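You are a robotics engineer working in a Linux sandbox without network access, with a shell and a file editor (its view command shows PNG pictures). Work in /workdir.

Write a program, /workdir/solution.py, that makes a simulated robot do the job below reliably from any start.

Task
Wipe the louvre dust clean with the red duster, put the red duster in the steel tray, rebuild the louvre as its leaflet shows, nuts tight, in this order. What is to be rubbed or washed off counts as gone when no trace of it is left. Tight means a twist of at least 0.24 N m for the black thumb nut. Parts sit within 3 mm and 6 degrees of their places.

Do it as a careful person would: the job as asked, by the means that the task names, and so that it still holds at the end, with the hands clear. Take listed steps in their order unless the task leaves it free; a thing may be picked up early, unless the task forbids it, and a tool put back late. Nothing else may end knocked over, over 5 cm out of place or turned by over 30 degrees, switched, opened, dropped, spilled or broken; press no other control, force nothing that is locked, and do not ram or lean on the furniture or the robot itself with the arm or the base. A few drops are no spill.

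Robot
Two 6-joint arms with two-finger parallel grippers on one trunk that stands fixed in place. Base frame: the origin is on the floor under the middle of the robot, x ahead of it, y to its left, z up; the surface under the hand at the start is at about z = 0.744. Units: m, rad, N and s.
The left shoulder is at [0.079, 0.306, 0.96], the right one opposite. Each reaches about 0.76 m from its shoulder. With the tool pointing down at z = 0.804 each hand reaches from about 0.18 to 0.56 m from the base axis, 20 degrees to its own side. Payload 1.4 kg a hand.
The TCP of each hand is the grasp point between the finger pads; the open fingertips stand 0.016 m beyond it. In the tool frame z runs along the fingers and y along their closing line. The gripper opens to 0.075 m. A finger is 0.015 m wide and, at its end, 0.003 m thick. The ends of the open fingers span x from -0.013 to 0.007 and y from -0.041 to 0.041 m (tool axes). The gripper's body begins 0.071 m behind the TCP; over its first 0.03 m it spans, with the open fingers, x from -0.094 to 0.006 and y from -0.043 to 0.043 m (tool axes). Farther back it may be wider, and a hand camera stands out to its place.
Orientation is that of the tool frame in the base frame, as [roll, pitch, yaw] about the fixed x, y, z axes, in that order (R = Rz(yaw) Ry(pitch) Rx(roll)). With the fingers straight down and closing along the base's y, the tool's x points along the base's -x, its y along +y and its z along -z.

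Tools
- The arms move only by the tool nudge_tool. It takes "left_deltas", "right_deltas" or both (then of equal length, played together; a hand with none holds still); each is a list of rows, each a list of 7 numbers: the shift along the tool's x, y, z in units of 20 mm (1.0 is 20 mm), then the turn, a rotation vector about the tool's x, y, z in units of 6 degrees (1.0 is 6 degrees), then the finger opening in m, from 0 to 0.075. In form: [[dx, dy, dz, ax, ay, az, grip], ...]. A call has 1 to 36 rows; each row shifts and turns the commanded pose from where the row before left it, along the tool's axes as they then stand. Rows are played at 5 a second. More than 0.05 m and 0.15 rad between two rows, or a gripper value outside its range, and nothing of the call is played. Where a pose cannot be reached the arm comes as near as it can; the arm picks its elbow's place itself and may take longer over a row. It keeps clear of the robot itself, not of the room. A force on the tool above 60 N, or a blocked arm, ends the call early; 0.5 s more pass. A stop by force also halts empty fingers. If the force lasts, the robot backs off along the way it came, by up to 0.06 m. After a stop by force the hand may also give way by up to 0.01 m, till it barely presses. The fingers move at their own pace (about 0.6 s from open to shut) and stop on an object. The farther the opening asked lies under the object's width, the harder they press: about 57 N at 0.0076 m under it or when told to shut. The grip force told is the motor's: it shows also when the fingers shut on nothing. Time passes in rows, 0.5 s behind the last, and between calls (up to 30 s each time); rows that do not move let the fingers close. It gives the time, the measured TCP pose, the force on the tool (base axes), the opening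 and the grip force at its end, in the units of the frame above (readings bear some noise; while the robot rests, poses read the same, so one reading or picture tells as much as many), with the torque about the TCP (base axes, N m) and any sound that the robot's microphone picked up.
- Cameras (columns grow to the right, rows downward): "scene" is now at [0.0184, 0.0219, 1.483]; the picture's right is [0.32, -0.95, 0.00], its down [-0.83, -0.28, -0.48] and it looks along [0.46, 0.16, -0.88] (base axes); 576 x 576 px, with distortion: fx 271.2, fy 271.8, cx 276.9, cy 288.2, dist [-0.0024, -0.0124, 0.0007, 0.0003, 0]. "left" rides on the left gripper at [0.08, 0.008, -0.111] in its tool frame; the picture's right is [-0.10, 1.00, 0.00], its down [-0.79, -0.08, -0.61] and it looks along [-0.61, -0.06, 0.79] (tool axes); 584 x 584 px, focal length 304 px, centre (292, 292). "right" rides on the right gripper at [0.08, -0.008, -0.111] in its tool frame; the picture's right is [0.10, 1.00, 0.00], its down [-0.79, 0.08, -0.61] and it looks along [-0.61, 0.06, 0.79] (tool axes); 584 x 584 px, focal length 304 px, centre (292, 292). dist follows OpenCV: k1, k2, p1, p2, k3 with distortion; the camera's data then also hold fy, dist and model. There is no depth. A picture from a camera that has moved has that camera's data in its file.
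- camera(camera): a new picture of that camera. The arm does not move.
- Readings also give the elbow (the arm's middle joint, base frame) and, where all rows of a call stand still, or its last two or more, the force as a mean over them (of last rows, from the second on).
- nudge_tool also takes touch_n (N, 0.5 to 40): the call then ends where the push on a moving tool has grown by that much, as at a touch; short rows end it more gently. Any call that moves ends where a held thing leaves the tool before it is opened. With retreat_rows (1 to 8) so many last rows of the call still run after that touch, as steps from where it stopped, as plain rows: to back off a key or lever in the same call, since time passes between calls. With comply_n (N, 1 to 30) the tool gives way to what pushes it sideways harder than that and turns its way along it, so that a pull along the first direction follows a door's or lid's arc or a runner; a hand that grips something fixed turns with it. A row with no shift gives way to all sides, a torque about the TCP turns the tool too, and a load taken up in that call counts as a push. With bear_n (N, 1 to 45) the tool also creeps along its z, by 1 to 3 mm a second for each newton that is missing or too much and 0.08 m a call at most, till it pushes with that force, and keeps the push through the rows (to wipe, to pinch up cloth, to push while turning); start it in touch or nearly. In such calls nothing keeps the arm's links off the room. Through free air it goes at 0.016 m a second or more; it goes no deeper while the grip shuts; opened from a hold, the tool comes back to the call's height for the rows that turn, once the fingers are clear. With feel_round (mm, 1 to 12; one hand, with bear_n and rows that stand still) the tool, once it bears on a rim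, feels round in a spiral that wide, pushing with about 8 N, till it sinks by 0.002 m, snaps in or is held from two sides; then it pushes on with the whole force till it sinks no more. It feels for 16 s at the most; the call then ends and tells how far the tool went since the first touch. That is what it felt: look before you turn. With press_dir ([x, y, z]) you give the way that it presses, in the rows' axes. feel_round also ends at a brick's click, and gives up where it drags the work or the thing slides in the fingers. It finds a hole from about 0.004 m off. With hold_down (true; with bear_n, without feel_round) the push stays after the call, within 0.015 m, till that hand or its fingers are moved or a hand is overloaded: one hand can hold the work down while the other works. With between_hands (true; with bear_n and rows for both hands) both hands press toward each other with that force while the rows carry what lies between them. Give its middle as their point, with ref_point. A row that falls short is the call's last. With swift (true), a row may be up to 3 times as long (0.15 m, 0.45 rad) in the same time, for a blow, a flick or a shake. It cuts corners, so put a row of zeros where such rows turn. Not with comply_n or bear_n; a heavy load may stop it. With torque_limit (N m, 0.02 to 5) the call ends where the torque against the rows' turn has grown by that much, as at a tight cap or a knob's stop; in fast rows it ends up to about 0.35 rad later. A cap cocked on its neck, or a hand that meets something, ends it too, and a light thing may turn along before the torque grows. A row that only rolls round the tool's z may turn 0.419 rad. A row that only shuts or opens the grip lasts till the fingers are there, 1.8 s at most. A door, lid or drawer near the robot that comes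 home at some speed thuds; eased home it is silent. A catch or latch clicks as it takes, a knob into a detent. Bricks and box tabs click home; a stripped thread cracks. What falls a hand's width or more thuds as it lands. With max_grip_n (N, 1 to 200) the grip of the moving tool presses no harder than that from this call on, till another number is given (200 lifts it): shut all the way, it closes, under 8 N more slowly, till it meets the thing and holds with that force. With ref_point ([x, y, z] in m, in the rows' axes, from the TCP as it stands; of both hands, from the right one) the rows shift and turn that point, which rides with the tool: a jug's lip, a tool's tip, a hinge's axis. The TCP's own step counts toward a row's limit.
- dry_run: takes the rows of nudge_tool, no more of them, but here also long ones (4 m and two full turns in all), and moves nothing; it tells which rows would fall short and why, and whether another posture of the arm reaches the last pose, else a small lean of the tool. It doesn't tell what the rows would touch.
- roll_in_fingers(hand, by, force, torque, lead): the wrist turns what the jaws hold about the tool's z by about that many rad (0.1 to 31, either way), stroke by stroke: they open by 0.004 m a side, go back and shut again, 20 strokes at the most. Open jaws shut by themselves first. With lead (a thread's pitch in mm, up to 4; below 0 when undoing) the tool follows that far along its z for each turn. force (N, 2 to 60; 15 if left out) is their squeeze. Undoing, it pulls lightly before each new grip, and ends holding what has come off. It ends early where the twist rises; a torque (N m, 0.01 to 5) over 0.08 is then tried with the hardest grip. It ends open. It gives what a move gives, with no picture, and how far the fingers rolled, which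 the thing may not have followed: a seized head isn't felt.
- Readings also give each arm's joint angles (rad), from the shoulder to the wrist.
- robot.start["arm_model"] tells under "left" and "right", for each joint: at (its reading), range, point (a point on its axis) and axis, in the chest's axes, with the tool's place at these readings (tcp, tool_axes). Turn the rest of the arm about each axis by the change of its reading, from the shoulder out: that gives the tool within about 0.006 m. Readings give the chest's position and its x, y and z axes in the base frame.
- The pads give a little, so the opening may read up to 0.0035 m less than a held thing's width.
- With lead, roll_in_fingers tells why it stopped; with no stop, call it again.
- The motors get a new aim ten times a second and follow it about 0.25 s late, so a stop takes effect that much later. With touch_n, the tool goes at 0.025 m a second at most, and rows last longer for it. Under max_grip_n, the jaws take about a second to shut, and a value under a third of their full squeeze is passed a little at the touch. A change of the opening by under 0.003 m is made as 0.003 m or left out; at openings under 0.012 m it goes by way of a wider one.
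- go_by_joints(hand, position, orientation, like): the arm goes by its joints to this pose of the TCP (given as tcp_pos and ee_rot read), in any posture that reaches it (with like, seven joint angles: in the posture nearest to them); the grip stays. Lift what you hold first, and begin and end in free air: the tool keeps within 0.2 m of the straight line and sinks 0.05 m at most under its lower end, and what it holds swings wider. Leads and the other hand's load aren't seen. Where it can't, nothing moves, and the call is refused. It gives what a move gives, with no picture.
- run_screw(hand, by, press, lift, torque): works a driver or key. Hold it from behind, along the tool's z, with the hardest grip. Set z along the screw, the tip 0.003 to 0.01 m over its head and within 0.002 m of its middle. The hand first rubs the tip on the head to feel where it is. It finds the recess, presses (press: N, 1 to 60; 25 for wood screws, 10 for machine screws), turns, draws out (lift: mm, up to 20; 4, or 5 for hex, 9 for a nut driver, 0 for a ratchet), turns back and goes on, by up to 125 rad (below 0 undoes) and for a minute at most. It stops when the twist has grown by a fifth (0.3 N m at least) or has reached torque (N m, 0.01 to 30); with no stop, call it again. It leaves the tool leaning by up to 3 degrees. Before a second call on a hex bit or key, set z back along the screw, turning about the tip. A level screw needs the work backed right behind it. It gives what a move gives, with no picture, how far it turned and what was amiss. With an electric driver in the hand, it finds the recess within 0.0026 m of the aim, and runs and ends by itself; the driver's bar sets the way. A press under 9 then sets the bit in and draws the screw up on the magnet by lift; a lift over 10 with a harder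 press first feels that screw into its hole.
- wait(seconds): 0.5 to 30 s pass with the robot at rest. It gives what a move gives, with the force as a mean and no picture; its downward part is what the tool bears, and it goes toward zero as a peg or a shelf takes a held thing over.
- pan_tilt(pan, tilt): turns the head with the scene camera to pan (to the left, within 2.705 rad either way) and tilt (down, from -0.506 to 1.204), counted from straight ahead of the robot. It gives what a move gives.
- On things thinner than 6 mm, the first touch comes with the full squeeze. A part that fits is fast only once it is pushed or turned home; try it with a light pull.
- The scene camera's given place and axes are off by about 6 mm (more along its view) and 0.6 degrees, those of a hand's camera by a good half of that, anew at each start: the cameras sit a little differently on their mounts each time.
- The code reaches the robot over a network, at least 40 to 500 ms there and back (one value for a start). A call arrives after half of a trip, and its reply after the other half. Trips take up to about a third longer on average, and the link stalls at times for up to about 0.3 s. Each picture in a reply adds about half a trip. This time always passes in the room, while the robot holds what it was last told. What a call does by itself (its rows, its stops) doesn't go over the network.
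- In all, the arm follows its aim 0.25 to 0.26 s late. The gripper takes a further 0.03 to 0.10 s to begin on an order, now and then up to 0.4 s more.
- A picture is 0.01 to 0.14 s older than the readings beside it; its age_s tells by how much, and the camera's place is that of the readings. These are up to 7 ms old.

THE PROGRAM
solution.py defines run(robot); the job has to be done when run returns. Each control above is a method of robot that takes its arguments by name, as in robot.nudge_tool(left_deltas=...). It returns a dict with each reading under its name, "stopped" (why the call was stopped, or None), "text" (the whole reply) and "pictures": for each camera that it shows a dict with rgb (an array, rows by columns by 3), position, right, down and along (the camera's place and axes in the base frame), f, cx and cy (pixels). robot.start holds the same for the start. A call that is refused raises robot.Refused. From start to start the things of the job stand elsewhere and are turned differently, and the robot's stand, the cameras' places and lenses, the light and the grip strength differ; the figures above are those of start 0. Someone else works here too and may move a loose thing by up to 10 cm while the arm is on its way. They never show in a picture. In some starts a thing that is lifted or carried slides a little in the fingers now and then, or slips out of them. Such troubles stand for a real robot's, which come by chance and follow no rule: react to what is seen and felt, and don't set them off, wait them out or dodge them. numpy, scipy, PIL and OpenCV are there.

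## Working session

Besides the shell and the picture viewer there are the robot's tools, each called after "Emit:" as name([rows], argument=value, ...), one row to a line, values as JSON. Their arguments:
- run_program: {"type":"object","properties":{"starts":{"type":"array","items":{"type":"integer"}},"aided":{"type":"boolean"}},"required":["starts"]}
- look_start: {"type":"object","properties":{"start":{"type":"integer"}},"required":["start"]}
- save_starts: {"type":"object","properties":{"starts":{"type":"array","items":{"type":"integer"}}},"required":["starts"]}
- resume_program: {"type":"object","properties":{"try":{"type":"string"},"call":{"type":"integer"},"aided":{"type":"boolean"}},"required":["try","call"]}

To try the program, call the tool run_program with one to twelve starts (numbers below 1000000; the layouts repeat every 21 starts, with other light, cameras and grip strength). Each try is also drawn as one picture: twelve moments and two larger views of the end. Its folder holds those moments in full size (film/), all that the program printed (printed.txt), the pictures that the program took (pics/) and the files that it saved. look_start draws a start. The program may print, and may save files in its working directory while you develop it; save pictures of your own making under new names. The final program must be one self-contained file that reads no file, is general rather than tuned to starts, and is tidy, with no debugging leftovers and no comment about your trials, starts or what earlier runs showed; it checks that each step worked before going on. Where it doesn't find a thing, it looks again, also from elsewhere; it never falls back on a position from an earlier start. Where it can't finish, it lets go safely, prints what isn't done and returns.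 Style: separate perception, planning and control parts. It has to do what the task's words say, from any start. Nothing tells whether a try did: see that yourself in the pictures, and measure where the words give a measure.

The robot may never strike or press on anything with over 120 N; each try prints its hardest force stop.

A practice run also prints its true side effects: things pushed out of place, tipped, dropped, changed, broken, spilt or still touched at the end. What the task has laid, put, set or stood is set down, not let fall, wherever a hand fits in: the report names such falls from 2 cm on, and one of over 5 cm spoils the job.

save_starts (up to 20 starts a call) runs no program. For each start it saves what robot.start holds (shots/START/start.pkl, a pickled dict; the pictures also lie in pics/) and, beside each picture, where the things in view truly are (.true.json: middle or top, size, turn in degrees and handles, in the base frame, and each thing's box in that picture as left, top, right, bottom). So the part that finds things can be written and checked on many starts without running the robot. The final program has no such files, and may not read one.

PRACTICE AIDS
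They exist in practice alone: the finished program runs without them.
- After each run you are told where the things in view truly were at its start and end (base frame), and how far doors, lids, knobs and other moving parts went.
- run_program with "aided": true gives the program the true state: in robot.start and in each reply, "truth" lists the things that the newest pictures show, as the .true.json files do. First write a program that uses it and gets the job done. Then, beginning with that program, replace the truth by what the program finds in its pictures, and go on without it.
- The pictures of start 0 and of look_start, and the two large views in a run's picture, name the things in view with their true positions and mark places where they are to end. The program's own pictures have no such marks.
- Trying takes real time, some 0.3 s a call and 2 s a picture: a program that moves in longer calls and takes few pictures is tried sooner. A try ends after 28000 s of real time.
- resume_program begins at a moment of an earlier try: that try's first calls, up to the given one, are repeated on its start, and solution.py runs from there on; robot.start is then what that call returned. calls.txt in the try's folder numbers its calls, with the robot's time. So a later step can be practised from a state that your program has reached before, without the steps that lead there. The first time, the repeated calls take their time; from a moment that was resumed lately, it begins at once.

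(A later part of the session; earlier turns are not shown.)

View /workdir/v/a.png

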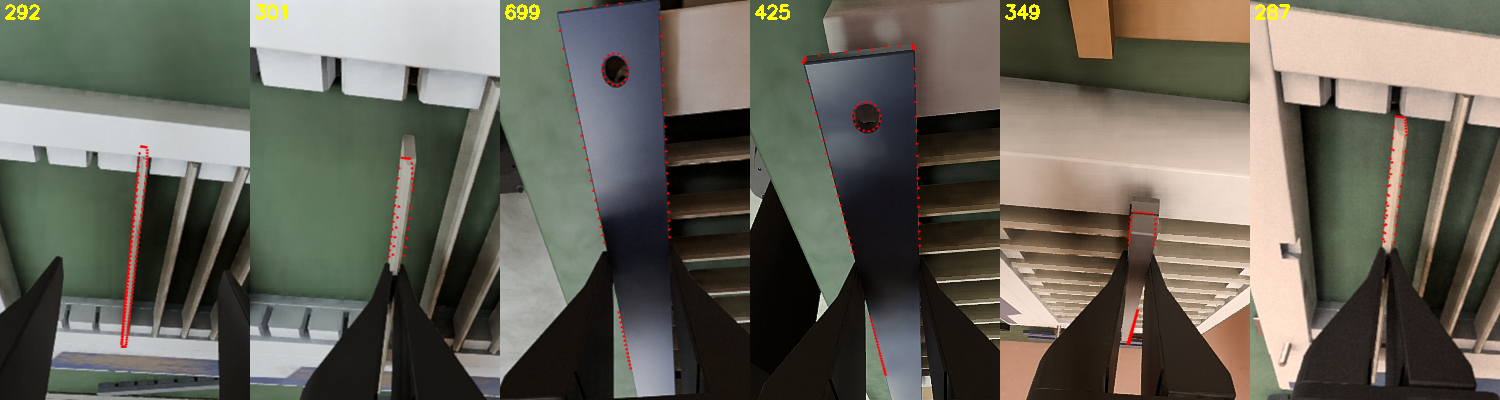

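```bash
cd /workdir && cat > /tmp/e.py <<'EOF'
import sys;sys.path.insert(0,'dev')
from ed import *
cut('30','def by_ends(','def spread(','''def sharpness(picture, places, edges, tones):
    """How abruptly each tone rises across edges, for each of some parallel places; zero where they do not show."""
    world = apply(places, edges[0])
    normals = picture.normals(world, edges[1] @ places[0, :3, :3].T)
    across = picture.project(world)[:, :, None] + normals[:, :, None] * np.array([1, 2, 5, -1, -2, -5])[:, None]
    return np.array([picture.read(picture.tone(tone), across) @ [1, 1, -0.6, -1, -1, 0.6] for tone in tones]) * picture.shows(world)


def by_ends(picture, part, place, tones, reach):
    """Slides a long part along itself to where its ends and holes stand out most. Also tells how much they do."""
    shifts = span(reach, 0.4 * MM)
    places = place @ pose(np.outer(shifts, [1, 0, 0]))
    ends, marks = part.end_features(apply(inv(place), [picture.eye])[0])
    scores = 2 * np.tanh(sharpness(picture, places, ends, tones) / 30).mean((0, 2))
    for edges in marks:
        rises = np.abs(sharpness(picture, places, edges, ["dark", "blue"])).max(0)
        scores += 0.4 * soft(np.median(rises, 1), 3, 14)
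    return places[(scores - 2 * np.abs(shifts)).argmax()], scores.max()


''')
cut('20','''    def outline(self, eye, ends_only''','    def box(self','''    def outline(self, eye):
        return tuple(np.vstack(column) for column in zip(along_edges(self.edges(eye, self.creases), 4 * MM, 6), *self.holes))

    def end_features(self, eye):
        """The silhouette at both ends; and the marks near them: holes, and the crease above an end's face."""
        points, tangents = along_edges(self.edges(eye), 4 * MM, 6)
        ends = np.abs(points[:, 0]) > self.size[0] / 2 - 0.006
        creases = [along_edges([(a, b)], 4 * MM, 6) for a, b in self.rim[1::2] if np.cross(b - a, UP) @ (eye - a) > 0]
        return (points[ends], tangents[ends]), self.holes + creases * bool(self.size[2] > 0.01)

''')
sub('20',('''        self.holes = [np.c_[circle(radius, (middle, 0), 16), np.zeros(16)] * MM for middle, radius in holes]
''','''        outward = np.c_[circle(1, count=16), np.zeros(16)]
        self.holes = [((radius * outward + (middle, 0, 0)) * MM, np.cross(outward, UP)) for middle, radius in holes]
'''))
EOF
python /tmp/e.py; cd dev; sed -i 's/if N is None or abs.*: print/if N is None or abs(e(N)[0])>4.5 and abs(e(N)[1])<9 or abs(e(N)[3])>2.5 and part is not VANE or e(N)[3]>2: print/;s/^import re/import re;np.random.seed(1)/' t16.py; python t16.py | tail -30
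```

```text
_start12 463 vane [ 3.6 -0.8 15.8 -0.5] False
_start12 546 vane [ 4.2 -0.8 14.9  0.4] False
_start12 663 trip [ 1.1  1.9  5.8 -0.6] [ 1.7  1.4 11.3  2.5]
_start13 138 vane [-0.5 -2.8 -0.3  0.4] [-17.7  -2.7  -0.4   0.3]
_start3 259 vane [-0.5  0.4  0.3  0.3] [-0.3  0.3  2.3  3.6]
_start3 285 vane [-0.9  0.5 -0.  -0.6] [-0.7  0.4  2.1  2.3]
_start4 208 vane [-0.2 -0.1  1.1  0.2] False
_start4 233 vane [-0.4 -0.5  1.1  0.3] [-3.7 -0.7 -1.1  4.2]
_start4 262 vane [-0.6 -0.4  1.7  0.5] [-4.9 -0.6 -0.3  4.4]
_start4 287 vane [-4.6 -1.4 17.3 -0.8] [-4.6 -1.4 17.3 -0.8]
_start4 326 vane [ 0.1 -0.4  0.9  0.4] [-4.3 -0.5 -1.3  4.4]
_start5 155 vane [-0.8 -1.  -0.5  0. ] [-1.1 -1.1  0.8  2.6]
_start6 378  bar [ 1.1  0.7 -0.1  0.3] [-0.5  0.8 -4.1  3.6]
_start6 434 trip [ 0.9  0.2  4.6 -1.4] [54.6  0.3  3.   2.5]
_start7 250 trip [41.1  0.3  4.4  1. ] [86.3  0.1  6.6  5.2]
_start7 276 trip [57.8 -0.7  7.7 -5.9] [97.4 -0.7  4.4 -2.1]
_start7 296 trip [56.9  0.1  7.3 -5.9] [99.3  0.1  6.9 -5.9]
_start7 323 trip [58.3 -0.1  6.7 -6. ] False
_start7 347 trip [60.6  1.1  8.6 -6.3] [63.3  1.2  5.4 -2.4]
_start9 343  bar [ 3.1 -0.   5.  -2.2] [-14.9  -0.1  10.3   1.5]
_start9 122 trip [ 6.5 -0.6 10.6 -6.9] False
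_start9 144 trip [ 5.2 -0.9  9.6 -7. ] [ 0.8 -0.2  2.6 -3.1]
_start9 175 trip [ 3.2 -0.9  8.1 -3.4] [ 0.3  0.3  2.4 -3.6]
_start9 206 trip [ 2.8 -1.2  8.7 -5.9] [ 0.9 -0.2  1.9 -2.9]
_start9 237 trip [ 3.1 -1.5  9.2 -4.2] False
_start9 393 trip [ 0.4 -0.4  6.  -2.6] [ 0.3 -0.4  6.  -2.7]
_start9 413 trip [ 0.7 -0.   5.9 -2.7] [ 0.7 -0.   5.9 -2.7]
vane 107 [ 0.6 -0.8 -0.1  0.   0.6 -0.8 -0.1  0. ] [1.8  1.4  3.14 2.44 1.94 1.4  3.1  3.72]
tie bar 13 [ 1.1  0.3  0.9 -0.7 -0.6  0.3  0.9 -0.6] [3.98 1.1  2.6  0.98 4.04 1.1  4.42 1.66]
trim strip 50 [ 1.55 -0.4   3.6  -0.55  1.3  -0.2   3.   -0.4 ] [18.12  1.31  7.74  5.9   9.69  1.3   6.24  2.92]
```

```bash
cd /workdir && cat > /tmp/e.py <<'EOF'
import sys;sys.path.insert(0,'dev')
from ed import *
cut('50','def held_place(',None,'''def held_place(picture, part, place, pads, tones):
    """Where a part is seen in the fingers, or None. It may have slid, and a wide part shows if it has pivoted too."""
    results = []
    for pitch in (0, 4, -4, 8, -8):
        guess, plainness = pads @ pose(rotation=rot_about(1, pitch * DEG)) @ inv(pads) @ place, 1
        if part is not NUT:
            guess, plainness = by_ends(picture, part, guess, tones, 0.022)
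        fit = Fit(picture, part, guess, spread((0.3, 1.5 if pitch else 0.7, 0.1), (2.5 if part is NUT else 0.8, 0.4, 0.7)), tones=tones)
        results.append((fit.share + 0.3 * plainness - 0.02 * abs(pitch), fit))
        if results[0][1].share > 0.7 or part is not STRIP:
            break
    fit = max(results, key=lambda result: result[0])[1]
    return fit.place if fit.share > 0.5 else None
''')
sub('30',('scores - 2 * np.abs(shifts)','scores - 0.2 * np.abs(shifts) / reach'))
EOF
python /tmp/e.py; cd dev; python t16.py | grep -v -E "start7 .* trip|start9 .* trip"| tail -30;python t15.py 150,0,400,400 1.2 6 020_start6 434 020_start13 138 020_start4 233,208 020_start9 343
```

```text
_start1 401 trip [-0.7 -0.3  4.3 -0.2] [1.5 0.  9.5 2.1]
_start10 422 trip [ 1.6  1.1  6.9 -2.6] [ 1.6  1.2  6.9 -2.6]
_start10 458 trip [ 5.5 -1.6  2.7 -0.4] [ 4.6 -1.5  3.  -0.6]
_start12 301 vane [ 4.1 -0.7 13.8 -0.6] False
_start12 421 vane [ 3.8 -1.  15.7  0.5] False
_start12 463 vane [ 3.6 -0.8 15.8 -0.5] False
_start12 546 vane [ 4.2 -0.8 14.9  0.4] False
_start12 663 trip [ 1.1  1.9  5.8 -0.6] [ 1.6  1.4 11.3  2.5]
_start13 165 vane [-0.4 -1.7  1.2 -2.7] False
_start4 233 vane [-0.4 -0.5  1.1  0.3] False
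_start4 287 vane [-4.6 -1.4 17.3 -0.8] [-4.6 -1.4 17.3 -0.8]
_start4 326 vane [ 0.1 -0.4  0.9  0.4] False
_start5 127 vane [-0.9 -1.2  0.4 -0.7] [-14.3  -1.2   0.4  -0.5]
_start5 155 vane [-0.8 -1.  -0.5  0. ] [-15.   -1.   -0.5   0.1]
_start5 384  bar [-0.5  0.3 -0.6 -0.7] False
_start6 378  bar [ 1.1  0.7 -0.1  0.3] False
_start6 434 trip [ 0.9  0.2  4.6 -1.4] [10.9  0.5  1.6 -0.2]
vane 103 [ 0.6 -0.8 -0.1  0.   0.6 -0.8 -0.1  0. ] [1.7  1.38 2.98 2.3  1.88 1.3  2.98 2.3 ]
tie bar 11 [ 2.   0.   0.9 -0.7  1.9  0.1  0.9 -0.6] [4.2 1.1 2.7 1.  3.1 1.1 2.8 0.9]
trim strip 52 [ 1.6  -0.4   3.9  -0.6   1.25 -0.2   2.9  -0.5 ] [19.08  1.3   8.06  5.99 10.27  1.29  5.89  2.59]
```

View /workdir/v/a.png

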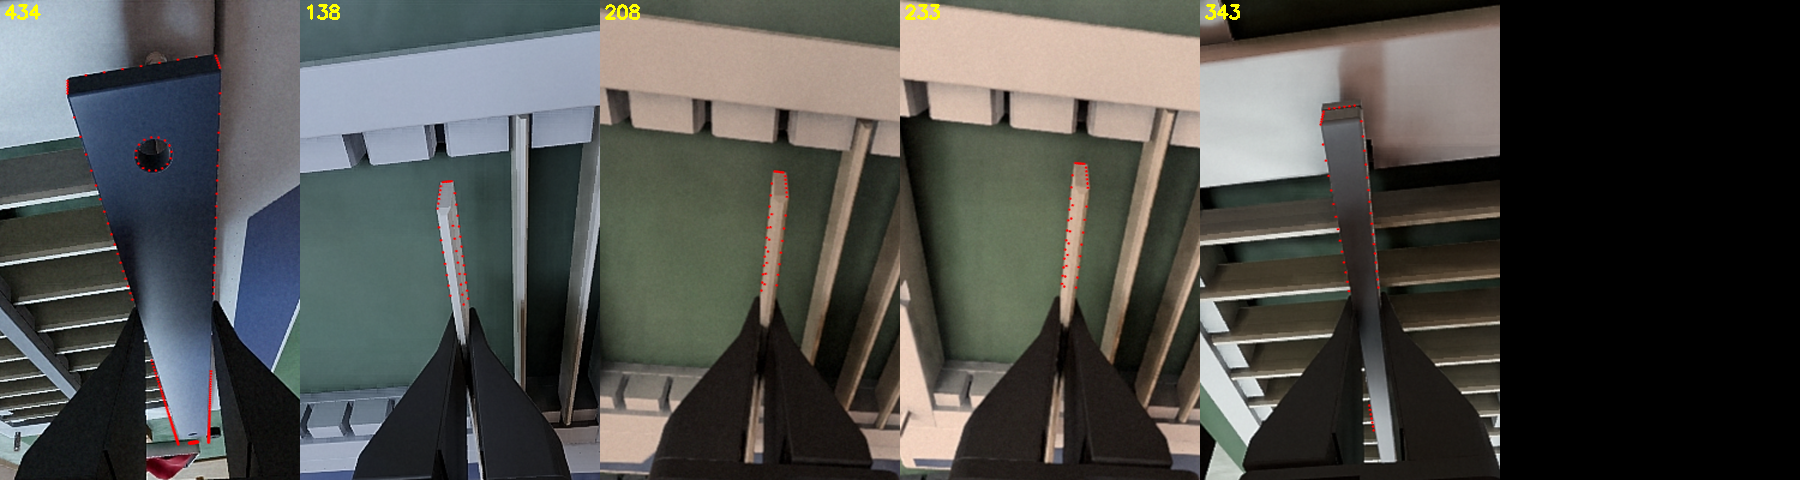

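```bash
cd /workdir && cat > /tmp/e.py <<'EOF'
import sys;sys.path.insert(0,'dev')
from ed import *
cut('50','def held_place(',None,'''def held_place(picture, part, place, pads, tones):
    """Where a part is seen in the fingers, or None. It may have slid, and a wide part shows if it has pivoted too."""
    results = []
    for pitch in (0, 4, -4, 8, -8):
        doubt = spread((0.3, 1.5 if pitch else 0.7, 0.1), (2.5 if part is NUT else 0.8, 0.4, 0.7))
        fit, plainness = Fit(picture, part, pads @ pose(rotation=rot_about(1, pitch * DEG)) @ inv(pads) @ place, doubt, tones=tones), 1
        if part is not NUT:
            guess, plainness = by_ends(picture, part, fit.place, tones, 0.022)
            fit = Fit(picture, part, guess, doubt / 2, tones=tones)
        results.append((fit.share + 0.3 * plainness - 0.03 * abs(pitch), fit))
        if results[0][1].share > 0.7 or part is not STRIP:
            break
    fit = max(results, key=lambda result: result[0])[1]
    return fit.place if fit.share > 0.5 else None
''')
EOF
python /tmp/e.py; cd dev; python t16.py | grep -v -E "start7 .* trip|start9 .* trip|start12 .* vane"| tail -30; sed -i 's/scores += 0.4 \* soft/scores += 0.2 * soft/' ../src/30_pictures.py;  python t16.py | grep -v -E "start7 .* trip|start9 .* trip|start12 .* vane"| tail -30;
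```

```text
_start1 401 trip [-0.7 -0.3  4.3 -0.2] [ 1.6 -0.   9.4  2.1]
_start10 422 trip [ 1.6  1.1  6.9 -2.6] [ 1.5  1.   7.  -2.6]
_start10 458 trip [ 5.5 -1.6  2.7 -0.4] [ 5.  -1.6  2.8 -0.5]
_start12 663 trip [ 1.1  1.9  5.8 -0.6] [ 1.7  1.4 11.3  2.5]
_start3 349  bar [12.7  1.1  1.4 -0.4] [ 7.1  1.3  0.4 -0.5]
_start5 155 vane [-0.8 -1.  -0.5  0. ] [-14.9  -1.   -0.5   0.4]
vane 108 [ 0.6  -0.8  -0.05  0.    0.55 -0.9  -0.1   0.  ] [1.8  1.4  3.13 2.43 1.83 1.33 3.03 2.53]
tie bar 13 [ 1.1  0.3  0.9 -0.7  1.3  0.3  0.7 -0.5] [3.98 1.1  2.6  0.98 2.52 1.26 2.56 0.98]
trim strip 52 [ 1.6 -0.4  3.9 -0.6  1.3 -0.2  2.6 -0.6] [17.6   1.39  8.55  5.99  4.07  1.2   5.8   2.5 ]
_start1 401 trip [-0.7 -0.3  4.3 -0.2] [ 1.6 -0.   9.4  2.1]
_start10 422 trip [ 1.6  1.1  6.9 -2.6] [ 1.5  1.   7.  -2.6]
_start10 458 trip [ 5.5 -1.6  2.7 -0.4] [ 5.  -1.6  2.8 -0.5]
_start12 588  bar [ 4.2 -0.6  0.6 -0.9] [ 7.7 -1.   0.7  0.2]
_start12 663 trip [ 1.1  1.9  5.8 -0.6] [ 1.7  1.4 11.3  2.5]
_start3 349  bar [12.7  1.1  1.4 -0.4] [ 7.1  1.3  0.4 -0.5]
vane 110 [ 0.6 -0.8  0.   0.   0.6 -0.9 -0.1  0. ] [1.9  1.4  3.24 2.41 2.   1.31 3.32 2.51]
tie bar 13 [ 1.1  0.3  0.9 -0.7  1.7  0.3  0.7 -0.5] [3.98 1.1  2.6  0.98 6.2  1.26 2.56 0.98]
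trim strip 52 [ 1.6 -0.4  3.9 -0.6  1.3 -0.2  2.6 -0.6] [17.6   1.39  8.55  5.99  4.07  1.2   5.8   2.5 ]
```

```bash
cd /workdir && sed -i 's/scores += 0.2 \* soft/scores += 0.3 * soft/' src/30_pictures.py && sed -i 's/0.3 \* plainness - 0.03 \* abs/0.3 * plainness - 0.04 * abs/' src/50_finding.py && cd dev && cat >> dv.py <<'EOF'
PARTS={p.name:p for p in (VANE,BAR,STRIP,NUT,TRAY,DUSTER)}
def room_at(d,r):
    room=Room(d['base']);room.table=d['table']
    for m,h in d['leaflet']: b=Box(m,2*h);b.middle=m;room.leaflet.append(b)
    for n,T,f in r['things']:
        t=Thing(PARTS[n],T);t.fitted=f;room.things.append(t)
    return room
EOF
cat > t17.py <<'EOF'
from dv import *
import re,lib
res={};PL=[]
_b=lib.by_ends
def be(*a,**k):
    r=_b(*a,**k);PL.append(r);return r
lib.by_ends=be
for dname in sorted(glob.glob('/workdir/runs/%s*'%sys.argv[1])):
    run=dname.split('/')[-1];d=data(run);pics={r['n']:r for r in d['pics']}
    for l in open(dname+'/log.txt'):
        m=re.match(r"\[(\d+)\] stock (vane|bar|strip)\((-?\d+),(-?\d+)",l)
        if not m or pics[int(m[1])]['cam']=='scene' or m[2] not in sys.argv[2]: continue
        r=pics[int(m[1])];part=eval(m[2].upper());room=room_at(d,r);c=np.array([int(m[3]),int(m[4]),0])/1000
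        if part is VANE and r['n']%3: continue
        tr=np.array([apply(d['base'],[t['centre']])[0] for t in d['truth'] if part.name in t['name'] and 'centre' in t]);tr=tr[tr[:,2]<-0.008]
        PL.clear();found=things_in(getpic(run,r).without(room.all_but(part)),part,room.area_round(c,0.13))
        if not found or not len(tr): print(run,m[1],m[2],'none');continue
        f=min(found,key=lambda t:norm((place_of(t.place)-c)[:2]));e=((place_of(f.place)-tr[norm((tr-place_of(f.place))[:,:2]).argmin()])@f.place[:3,:3]*1000)[:2]
        pl=max([s for T,s in PL if norm(place_of(T)-place_of(f.place))<.008]+[0]);res.setdefault(m[2],[]).append(np.r_[e,pl])
        if abs(e[0])>5 or pl<0.5: print(run[3:],m[1],m[2],e,round(pl,2),'was',(c-place_of(f.place))[:2]*1000)
for k,v in res.items(): print(k,len(v),np.median(v,0),np.percentile(np.abs(v),90,axis=0))
EOF
time python t17.py 020 vane,bar,strip | tail -30
```

```text
_start3 339 bar [-11.37   5.49] 1.75 was [-0.34  0.14]
_start3 479 strip [-15.01 -11.92] 1.03 was [12.84 -1.45]
_start4 60 vane [ 8.68 -6.92] 1.67 was [-0.18 -0.2 ]
_start4 341 bar [-6.4  -2.93] 1.02 was [ 0.29 -0.05]
_start4 374 strip [ 6.4  -7.65] 1.41 was [-0.21  0.37]
_start4 402 strip [ 6.38 -7.61] 1.24 was [ 0.11 -0.46]
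_start5 17 strip [ -8.16 -18.15] 2.33 was [ 0.22 -0.08]
_start5 93 vane [-12.23  10.77] 1.8 was [0.35 0.26]
_start5 174 vane [-12.09 -13.91] 1.54 was [ 4.79 -7.6 ]
_start5 374 bar [40.78  9.04] 0.29 was [ -2.15 -54.38]
_start5 407 strip [ -9.37 -17.54] 1.57 was [-0.27  0.29]
_start5 442 strip [ -8.63 -18.35] 2.28 was [-0.27  0.  ]
_start5 446 strip [ -7.45 -18.13] 2.31 was [-0.44  0.05]
_start5 450 strip [ -7.45 -18.24] 2.3 was [-0.41  0.15]
_start6 207 vane [5.69 1.56] 2.24 was [-0.45  0.06]
_start6 367 bar [ 5.92 -5.78] 1.98 was [0.35 0.28]
_start7 355 strip [-21.76  -1.95] 0.61 was [-4.41 -0.25]
_start8 111 vane [ 9.3 -3.9] 0.81 was [-0.41  0.46]
_start8 135 vane [ 9.77 -0.06] 1.36 was [ 0.43 -0.2 ]
_start8 267 vane [10.46 -3.51] 1.94 was [ 0.1  -0.41]
_start8 297 vane [ 9.98 -4.5 ] 2.07 was [-0.03 -0.11]
_start8 370 strip [ 7.53 -4.67] 1.41 was [ 0.03 -0.13]
_start8 405 strip [ 7.52 -0.9 ] 1.8 was [0.21 0.51]
_start9 319 bar [ 6.57 -2.03] 1.13 was [-19.32 -58.08]
020_start9 322 bar none
020_start9 328 bar none
020_start9 395 strip none
vane 31 [ 0.18 -3.51  1.87] [ 9.98 11.66  2.15]
bar 16 [-0.36  0.89  1.15] [13.03  7.41  1.78]
strip 30 [-1.68 -3.14  1.83] [ 9.41 18.13  2.34]
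real	1m40.582s
user	1m36.439s
sys	0m4.199s
```

```bash
cd /workdir/dev && sed -i 's/if abs(e\[0\])>5 or pl<0.5/if norm((c-place_of(f.place))[:2])>0.003 or pl<0.7/' t17.py && python t17.py 020 bar,strip | grep -v "^bar\|^strip"; python t12.py BAR 020_start5 374 020_start9 319,322,328 | cut -c1-250; ./lg 020_start9 316 330 | cut -c1-150
```

```text
020_start12 690 strip none
_start2 351 bar [-13.01   2.49] 0.7 was [ 0.05 -0.22]
_start2 374 strip [  1.62 -11.68] 1.13 was [-67.73  -0.04]
_start3 479 strip [-15.01 -11.92] 1.03 was [12.84 -1.45]
_start5 374 bar [40.78  9.04] 0.29 was [ -2.15 -54.38]
_start7 241 strip [-0.44  2.98] 0.86 was [28.72 -0.55]
_start7 355 strip [-21.76  -1.95] 0.61 was [-4.41 -0.25]
_start9 319 bar [ 6.57 -2.03] 1.13 was [-19.32 -58.08]
020_start9 322 bar none
_start9 325 bar [ 0.01 -4.62] 1.15 was [-21.77 -66.03]
020_start9 328 bar none
020_start9 395 strip none
 ends [265. -58.] 0.96 ends [ 265. -145.] 0.45
 374 1.0 [([265.5, -57.9, -18.7], 0, 100, 120)]
 ends [234.  -9.] 1.13 ends [312.   6.] 0.69 ends [ 165. -225.] 0.54
 319 1.0 [([233.5, -9.0, -18.5], 1, 127, 127)]
 ends [233. -15.] 1.17 ends [233. -15.] 1.17
 322 0.9 [([233.5, -14.9, -19.3], 1, 89, 89)]
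 ends [234. -17.] 1.19 ends [237. -17.] 1.01
 328 1.0 [([234.3, -16.6, -18.8], 1, 83, 84)]bash: ./lg: No such file or directory
```

View /workdir/v/a.png

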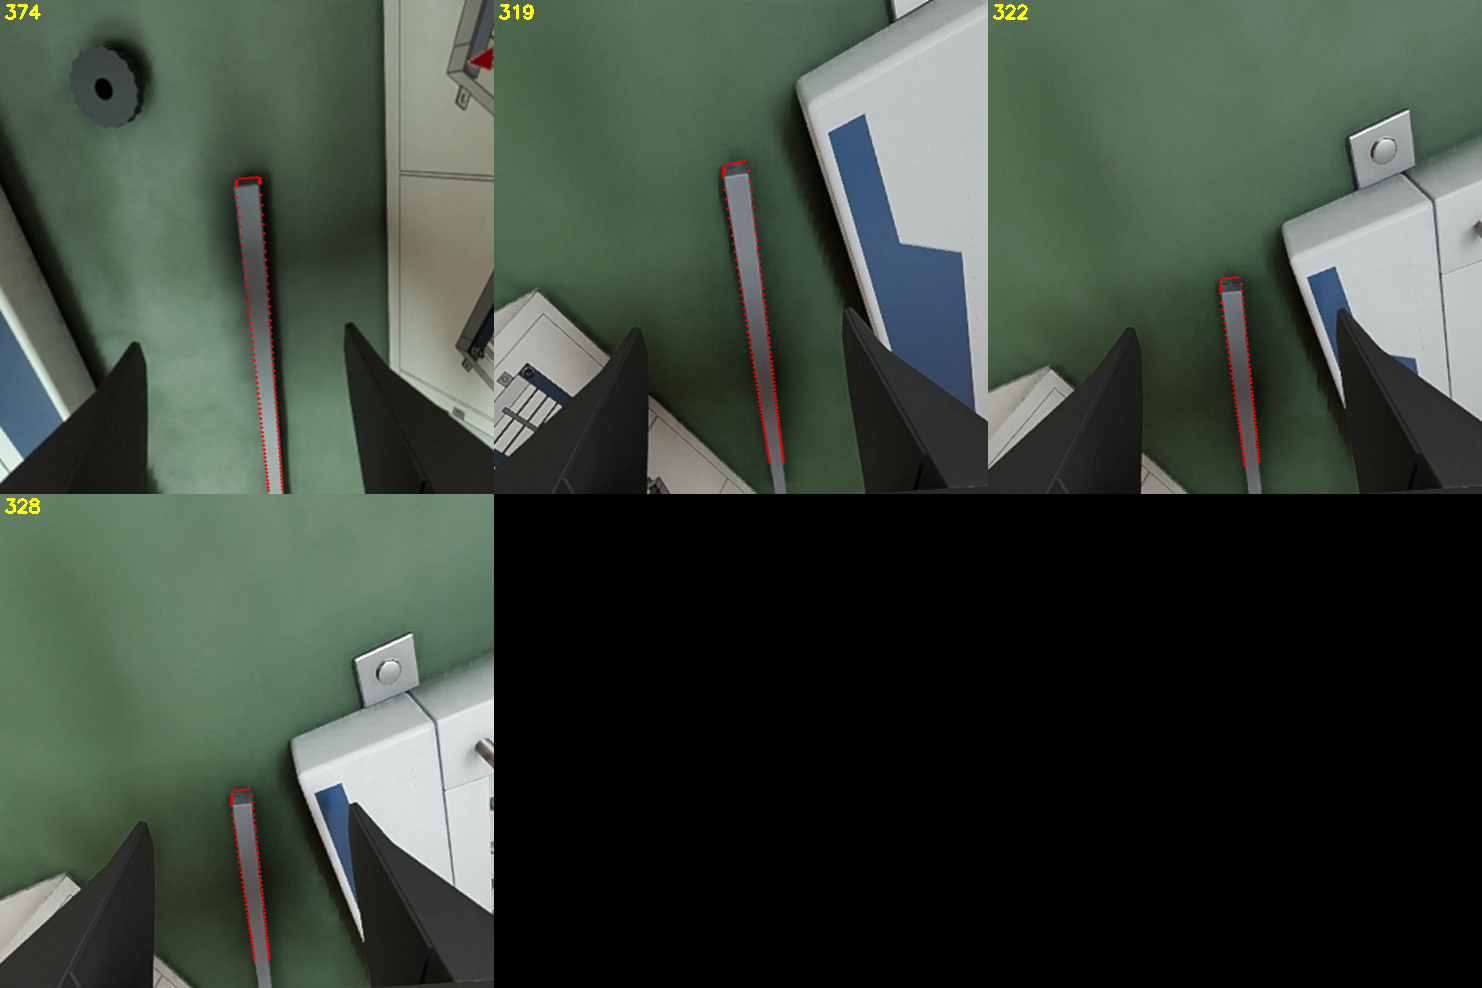

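```bash
cd /workdir
cat > /tmp/e.py <<'EOF'
import sys;sys.path.insert(0,'dev')
from ed import *
sub('10',('''    def weight_torques(self, q):''','''    def bearing_torques(self, q, point):
        """The joints' torques with which a point of the tool bears down by one newton."""
        points, axes, tool = self.chain(q)
        return (np.cross(points[6] + tool @ point - points[:6], -UP) * axes).sum(1)

    def weight_torques(self, q):'''))
sub('70',('''    ROCKING =''','''    STIFFNESS = np.array([250, 250, 250, 60, 30, 30])
    ROCKING ='''),
('''like=list(self.angles)))
        except self.robot.Refused as refusal:
            raise Trouble(f"a move was refused: {refusal}") from None
''','''like=list(self.angles)))
        except self.robot.Refused:
            if norm(place_of(self.reading) - place_of(self.aim)) > 0.012:
                self.aim = self.reading
'''),
('''    def set_fingers(''','''    def comb(self, tool, point, reach, force=3.5):
        """Bears down on a point of the tool and rubs it to and fro while creeping outward, so that no hole is missed."""
        count = 3 * int(2 * reach / 0.00075)
        track = np.c_[np.linspace(-reach, reach, count), (reach + 0.006) * np.cos(np.arange(count) * np.pi / 3)]
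        tools = shifted(tool, track @ rot_about(2, heading_to(self.calibration, apply(tool, [point])[0]))[:, :2].T)
        self.play(self.led(raised(np.array([self.tool, tool, tools[0], tools[0]]), [0.005, 0.008, 0.008, 0.002])))
        joints = self.calibration.joints(tools)
        creep = np.sign(joints[-6:].sum(0) - joints[:6].sum(0)) * (self.ROCKING == 0)
        self.play(joints + self.lag * creep + force * self.kinematics.bearing_torques(self.q, point) / self.STIFFNESS)

    def set_fingers('''))
cut('50','def seated_place(','def held_place(','''def seated_place(pictures, part, goal, stuck, tones, screens):
    """Where a part is seen that should be in its seat, though either end may have stuck at that height; or None."""
    sunk = [Box(raised(block.middle, block.half[2] - 0.005), 2 * block.half) for block in FRAME_BLOCKS]
    doubt = spread((0.5, min(0.003 / part.size[0] / DEG, 1), 0.25), (0.5, 0.4, 3))
    results = []
    for near, far in set(itertools.product((0, stuck), repeat=2)):
        place = goal @ pose([0, 0, (near + far) / 2], rot_about(1, (near - far) / part.size[0]))
        fits = [Fit(picture, part, place, doubt, screens=sunk + screens, tones=tones) for picture in pictures]
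        shares = [fit.share if fit.seen > 0.2 * fit.total else 0.3 for fit in fits]
        results.append((np.mean(shares) - 0.08 * (near + far > 0), [fit.place for fit, share in zip(fits, shares) if share > 0.4]))
    places = max(results, key=lambda result: result[0])[1]
    return blend(places[0], places[-1], np.array([0.5]))[0] if places else None


''')
sub('50',('plainness > 0.25','plainness > 0.5'))
cut('65','class Grip:','def hand_costs','''class Grip:
    """How one kind of part may be held: how far from its middle, how deep, with how much room, how hard.

    The hand may roll aside to reach farther: a little for a part that goes straight to its seat, more for one that
    is only put down elsewhere. A tall part then squares up between the pads, a wide one stays as it lies.
    """

    PAD = np.array([-0.5, 0, 11]) * MM
    TILTS = np.arange(-10, 41, 5) * DEG

    def __init__(self, part, offsets, depths, room, force, turns=2, rolls=(), rough_rolls=()):
        self.part, self.force = part, force
        self.depth, self.deepest = np.array(depths) * MM
        self.rolls, self.rough_rolls = (np.r_[0, np.outer(angles, (-1, 1)).ravel()] * DEG for angles in (rolls, rolls + rough_rolls))
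        self.opening, self.squares_up = part.size[1] + room * MM, part.size[2] > part.size[1]
        self.turns = pose(rotation=rot_about(2, np.arange(turns) * 2 * np.pi / turns))
        self.offsets, self.tilts = grid(np.array(offsets) * MM, self.TILTS)
        self.costs = 2 * (self.tilts - 8 * DEG) ** 2 + 4 * np.maximum(-self.tilts, 0) + np.abs(self.offsets - self.offsets[0]) / 0.04

    def between_pads(self, place, opening):
        """The part's pose in tool axes once the pads have shut on it. The opening tells how far it has squared up."""
        width, height = self.part.size[1:]
        along, roll = place[:3, 0] * [1, 0, 1] / np.hypot(place[0, 0], place[2, 0]), place[1, 2]
        if self.squares_up:
            roll = np.sign(roll) * np.clip((opening - width) / (0.8 * height), 0, abs(roll))
        up = np.sign(place[1, 1]) * np.cross(along, (0, 1, 0)) * np.sqrt(1 - roll ** 2) + (0, roll, 0)
        return pose([place[0, 3], roll * height / 2, place[2, 3]], np.c_[along, np.cross(up, along), up])

    def holds(self, roll=0.0):
        """The tool's poses in the part's axes."""
        axes = tool_axes(0.0, self.tilts, roll)
        tips = np.vstack(Hand.fingers(Hand.FINGER_BLOCKS[0], self.part.size[1]))
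        position = np.outer(self.offsets, [-1, 0, 0]) - axes @ self.PAD
        position[:, 2] = -min(self.depth + self.part.size[1] * abs(np.sin(roll)), self.deepest) - (axes @ tips.T)[:, 2].min(1)
        return pose(position, axes)


GRIPS = {grip.part: grip for grip in (
    Grip(VANE, offsets=(28, 15, 0, -15), depths=(21, 21), room=18, force=200),
    Grip(BAR, offsets=(70, 98, 42, 122), depths=(13, 14), room=15, force=200, rolls=(9, 18), rough_rolls=(27, 36)),
    Grip(STRIP, offsets=(72, 44, 14, 126, 140), depths=(7.5, 15), room=14, force=200, rolls=(5,), rough_rolls=(11, 17)),
    Grip(NUT, offsets=(0,), depths=(11, 11), room=12, force=35, turns=24))}
HOVER = 0.06


''')
sub('65',('''    def __init__(self, room, arm, thing, goals):
        self.arm, self.thing, self.grip''','''    def __init__(self, room, arm, thing, goals, rough=False):
        self.arm, self.thing, self.grip'''),('for roll in grip.rolls:','for roll in grip.rough_rolls if rough else grip.rolls:'),
('def best_grasp(room, arms, things, goals):','def best_grasp(room, arms, things, goals, rough=False):'),('Grasp(room, arm, thing, goals) for','Grasp(room, arm, thing, goals, rough) for'),
('''cost = 3 / np.ptp(stroke) + 3 * tilt ** 2 if''','''cost = 3 / np.ptp(stroke) + 3 * tilt ** 2 + (tilt < 0) if'''))
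cut('65','class Drag:',None,'''class Drag:
    """How an arm can hook its shut fingers behind a nut and draw it to where it can be grasped for one of the goals."""

    def __init__(self, room, arm, nut, goals):
        self.arm, self.thing, self.cost = arm, nut, np.inf
        middle = place_of(nut.place) - 0.007 * UP
        turns, leans, spins, beyonds = grid(span(90, 15) * DEG, np.arange(0, 61, 5) * DEG, span(90, 45) * DEG, (0.026, 0.02, 0.015))
        yaws = heading_to(arm.calibration, middle) + turns
        inward, axes = -rot_about(2, yaws)[:, :, 0], tool_axes(yaws, leans) @ rot_about(2, spins)
        tools = on_fingertips(middle - inward * beyonds[:, None], axes) @ pose([0.003, 0, 0])
        costs = hand_costs(room, arm.calibration, tools, 0, [nut], hover=0.02)
        costs += leans ** 2 + 0.5 * turns ** 2 + 2 * np.cos(spins) ** 2 - 200 * beyonds
        options = []
        for turn, length in itertools.product(np.unique(turns), (0.03, 0.06, 0.09)):
            way = length * inward[turns == turn][0]
            best = np.flatnonzero((turns == turn) & np.isfinite(costs))
            gaps = room.distance((middle + np.outer(np.linspace(0, 1, 12), way))[:, None], room.blocks([nut]))
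            if len(best) and gaps.min() >= min(gaps[0] - 0.001, 0.015) and gaps[-1] > 0.018:
                ends = costs[best] + hand_costs(room, arm.calibration, shifted(tools[best], way), 0, [nut], hover=0.02)
                options.append((ends.min() + 10 * length, tools[best[ends.argmin()]], way))
        for cost, tool, way in sorted(options, key=lambda option: option[0]):
            if np.isfinite(cost) and Grasp(room, arm, Thing(NUT, shifted(nut.place, 0.8 * way)), goals).cost < 4:
                self.cost, self.tool, self.way = cost, tool, way
                break
''')
sub('65',('def hand_costs(room, calibration, tools, opening, without):','def hand_costs(room, calibration, tools, opening, without, hover=HOVER):'),('raised(flat, HOVER)','raised(flat, hover)'),('(0, 0.015, HOVER)','(0, 0.015, hover)'),
('return tools[fine.argmax()] if fine.any() else raised(tool, HOVER)','return tools[fine.argmax()] if fine.any() else within_reach(calibration, raised(tool, HOVER))'))
cut('85','class Seat:','class Fitter:','''class Seat:
    """How a kind of part goes into its place. Lengths are in mm, and heights count from where the part ends."""

    def __init__(self, part, tones, clear, entry, rest=0, play=0.8, leads_with=0, pitch=0, shown_at=0):
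        self.part, self.tones, self.pitch = part, tones, pitch * DEG
        self.clear, self.entry, self.rest, self.play, self.shown_at = np.array([clear, entry, rest, play, shown_at]) * MM
        self.key = pose([leads_with * MM, 0, -part.size[2]])


SEATS = {seat.part: seat for seat in (
    Seat(VANE, ["light", "yellow"], clear=26, entry=22, play=1.1, shown_at=15),
    Seat(BAR, ["dark", "blue"], clear=8, entry=8, shown_at=-14),
    Seat(STRIP, ["blue", "dark"], clear=20, entry=20, leads_with=-148.5, pitch=-4),
    Seat(NUT, ["dark"], clear=14, entry=14, rest=5.5))}


''')
sub('85',('area_round(place_of(thing.place), 0.13)','area_round(place_of(thing.place), 0.11 + thing.part.size[0] / 2)'),
('plan = best_grasp(self.room, arms, things, places)','plan = best_grasp(self.room, arms, things, places, rough=True)'),
('thing.place @ grasp.turn)\n        if self.holding','thing.place @ grasp.turn, arm.opening)\n        if self.holding'),
('''return self.grasp is not None and abs(self.grasp.arm.opening / self.grasp.thing.part.size[1] - 0.9) < 0.45''',
'''if self.grasp is None:
            return False
        width, height = self.grasp.thing.part.size[1:]
        return 0.45 * width < self.grasp.arm.opening < 1.35 * width + height * abs(self.grasp.hold[2, 1])'''))
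cut('85','    def drag(','    def pick(','''    def drag(self, plan):
        arm, tool = plan.arm, plan.tool
        arm.glide(raised(tool, 0.02), 0.0, step=0.008)
        arm.settle(raised(tool, 0.02), 0.002)
        arm.press(tool)
        arm.press(shifted(tool, plan.way), step=0.008)
        arm.glide(within_reach(arm.calibration, shifted(tool, 0.9 * plan.way + HOVER * UP)), step=0.008)
        plan.thing.place = shifted(plan.thing.place, 0.8 * plan.way)

''')
cut('85','        place = arm.tool @ self.in_hand\n','    def set_down','''        place = held_place(picture, part, arm.tool @ self.in_hand, arm.tool @ pose(Grip.PAD), seat.tones)
        if place is not None:
            self.in_hand = inv(arm.tool) @ place

''')
cut('85','    def insert(self):','    def is_caught','''    def insert(self):
        """Works the part into its seat. Tells whether it has gone in far enough to be let go."""
        arm, seat = self.grasp.arm, SEATS[self.grasp.thing.part]
        self.carry(seat.clear + 0.012)
        key, hold = self.grasp.goal @ seat.key, inv(self.in_hand @ seat.key)
        entering, point = key @ pose([0.0008 * (seat.part is NUT), 0, 0], rot_about(1, seat.pitch)) @ hold, place_of(inv(hold))
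        arm.poise(raised(entering, seat.clear + 0.004), point, seat.play)
        if not (self.work_in(entering, point, seat.entry) or seat.part is BAR or self.is_caught(entering, point)):
            return False
        if seat.part is STRIP:
            return self.swing_onto_far_stud(key, hold)
        arm.press(raised(key @ hold, seat.rest - 0.003))
        if arm.miss(key @ hold)[5] > seat.rest + 0.003:
            arm.play(arm.led(shifted(key @ hold, np.c_[np.tile(circle(0.003, count=6), (2, 1)), np.full(12, seat.rest - 0.003)])))
            arm.press(raised(key @ hold, seat.rest - 0.003))
        return self.holding

    def work_in(self, tool, point, entry):
        """Presses the part past the height at which it enters its seat; where it stays on top, it feels round ever wider."""
        arm = self.grasp.arm
        for reach in (0, 0.004, 0.007):
            if reach:
                arm.comb(raised(tool, arm.miss(tool)[5] + 0.001), point, reach)
            arm.press(shifted(tool, np.r_[bool(reach) * arm.miss(tool)[3:5], entry - 0.01]))
            if apply(arm.tool, [point])[0, 2] < apply(tool, [point])[0, 2] + entry - 0.0048:
                return True
        return False

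''')
cut('85','        seat, tool, sights = SEATS','        thing.fitted = bool','''        seat, tool, pictures = SEATS[thing.part], raised(arm.tool, -0.04), []
        for side in (1, -1):
            self.workplace.travel(arm, lookout(self.room, arm.calibration, tool, self.AFTER_RELEASE * [1, side, 1]), grip=Hand.OPEN)
            pictures.append(self.workplace.picture(arm))
        screens = [other.box() for other in self.room.things if other.fitted and other is not thing]
        seen = seated_place(pictures, thing.part, raised(thing.place, rest), 0 if thing.part is NUT else seat.clear, seat.tones, screens)
        if seen is None:
            self.room.things.remove(thing)
            return False
        ends = np.outer([-0.5, 0.5], [thing.part.size[0], 0, 0])
''')
sub('90',('TRIES = 4','TRIES = 6'))
EOF
python /tmp/e.py; cd dev; cat > t18.py <<'EOF'
"""feasibility of all remaining parts from live checkpoints"""
from dv import *
import re
for dname in sorted(glob.glob('/workdir/runs/%s*'%sys.argv[1])):
    run=dname.split('/')[-1];cps=re.findall(r'\[(\d+)\] === CHECKPOINT (.*?) t ',open(dname+'/log.txt').read());out=[]
    for n,name in cps:
        if not re.search(sys.argv[2],name): continue
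        j=state(run,n);st=j.steps[0];part=NUT if 'nut' in name else st[2];goal=st[-1];j.room.held=None
        things=j.room.all_of(part)
        if part is VANE: things=sorted(things,key=lambda t:-t.place[1,3])[:1]
        for t in things:
            keep=list(j.room.things);t0=time.time()
            try:
                p,direct=j.fitter.plan([t],[goal])
                r='' if direct else ('drag%s'%(p.way[:2]*1000).round() if isinstance(p,Drag) else 'via roll%.0f'%(np.arcsin(p.hold[2,1])/DEG))+p.arm.name[0]
            except Trouble: r='NONE'
            j.room.things=keep
            if r: out.append(f"{n}:{part.name[-4:]}({t.place[0,3]*1000:.0f},{t.place[1,3]*1000:.0f}) r{min(norm((place_of(t.place)-place_of(a.calibration.root))[:2]) for a in j.workplace.arms):.2f} {r} {time.time()-t0:.0f}s;")
    print(run,*out)
EOF
python t18.py 020 'vane|bar|strip|nut 1'
```

```text
020_start1
020_start10 405: bar(222,83) r0.60 via roll-27l 2s;
020_start12
020_start13 401: nut(379,242) r0.73 NONE 1s;
020_start2
020_start3 515: nut(235,355) r0.67 drag[-26. -14.]l 2s;
020_start4 370:trip(76,435) r0.55 via roll0l 1s; 370:trip(76,376) r0.55 via roll0l 1s; 537: nut(139,569) r0.65 drag[-19. -23.]l 1s; 537: nut(182,176) r0.67 drag[-26.  15.]l 1s;
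020_start5 404:trip(50,479) r0.57 NONE 1s; 438:trip(48,480) r0.57 NONE 1s;
020_start6 521: nut(256,34) r0.64 drag[-27. -13.]r 1s;
020_start7
020_start8
020_start9
```

```bash
cd /workdir/dev && cat > t19.py <<'EOF'
from dv import *
j=state('020_start5',438);room=j.room;arm=j.workplace.arms[0];t=room.all_of(STRIP)[0];g=GRIPS[STRIP]
print(place_of(arm.calibration.root),yaw_of(t.place)/DEG,room.table,[(x.part.name[-3:],(place_of(x.place)*1000).round()[:2].tolist()) for x in room.things if not x.fitted])
print(len(stopovers(room,j.workplace.arms,STRIP,[j.steps[0][-1]])))
for roll in g.rough_rolls:
    T=((t.place@g.turns)[:,None]@g.holds(roll)).reshape(-1,4,4)
    s=arm.kinematics.slack(arm.calibration.rough_joints(T));c=np.min([room.clearance(raised(T,h),g.opening,[t,*room.idle_arm],table=False) for h in(0,.06)],0)
    for i in np.argsort(-s)[:1].tolist()+[np.argmax(np.where(s>0.03,c,-1))]: print(round(roll/DEG),i//len(g.tilts),g.offsets[i%len(g.tilts)],round(g.tilts[i%len(g.tilts)]/DEG),s[i].round(2),(c[i]*1000).round(1),end=' | ')
    print()
j=state('020_start13',401);print([(place_of(x.place)*1000).round()[:2].tolist() for x in j.room.all_of(NUT)],place_of(j.workplace.arms[0].calibration.root))
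d=data('020_start13');r=[r for r in d['pics'] if r['cam']=='scene'][-1];p=getpic('020_start13',r)
o=dots(canvas(p,3),p,np.array([place_of(x.place) for x in j.room.all_of(NUT)]),sc=3,r=30);Image.fromarray(o[450:1150,100:1300]).save('/workdir/v/a.png')
EOF
python t19.py
```

```text
[-0.26 -0.    0.18] -13.668985502451882 [-0.16  0.56 -0.62  0.61] [('nut', [165.0, 287.0]), ('nut', [196.0, 191.0]), ('ter', [21.0, -424.0]), ('ray', [8.0, -428.0]), ('nut', [140.0, -240.0]), ('nut', [220.0, 120.0]), ('rip', [48.0, 480.0])]
2
0 0 0.044 40 -0.37 5.5 | 0 0 0.07200000000000001 -10 -0.72 5.5 | 
-5 1 0.014 -10 -0.29 2.4 | -5 0 0.07200000000000001 -10 -0.91 2.4 | 
5 0 0.044 40 0.03 2.4 | 5 0 0.07200000000000001 -10 -0.52 2.4 | 
-11 1 0.014 -10 0.28 -1.4 | -11 1 0.044 -10 0.17 -1.4 | 
11 0 0.044 40 0.46 -1.4 | 11 0 0.14 40 0.33 25.3 | 
-17 1 0.014 -10 0.28 -3.1 | -17 1 0.126 -10 0.08 0.7 | 
17 0 0.014 35 0.68 -3.1 | 17 0 0.14 35 0.4 23.9 | 
[[-123.0, 176.0], [167.0, 259.0], [105.0, 549.0], [379.0, 242.0]] [-0.34  0.36  0.18]
```

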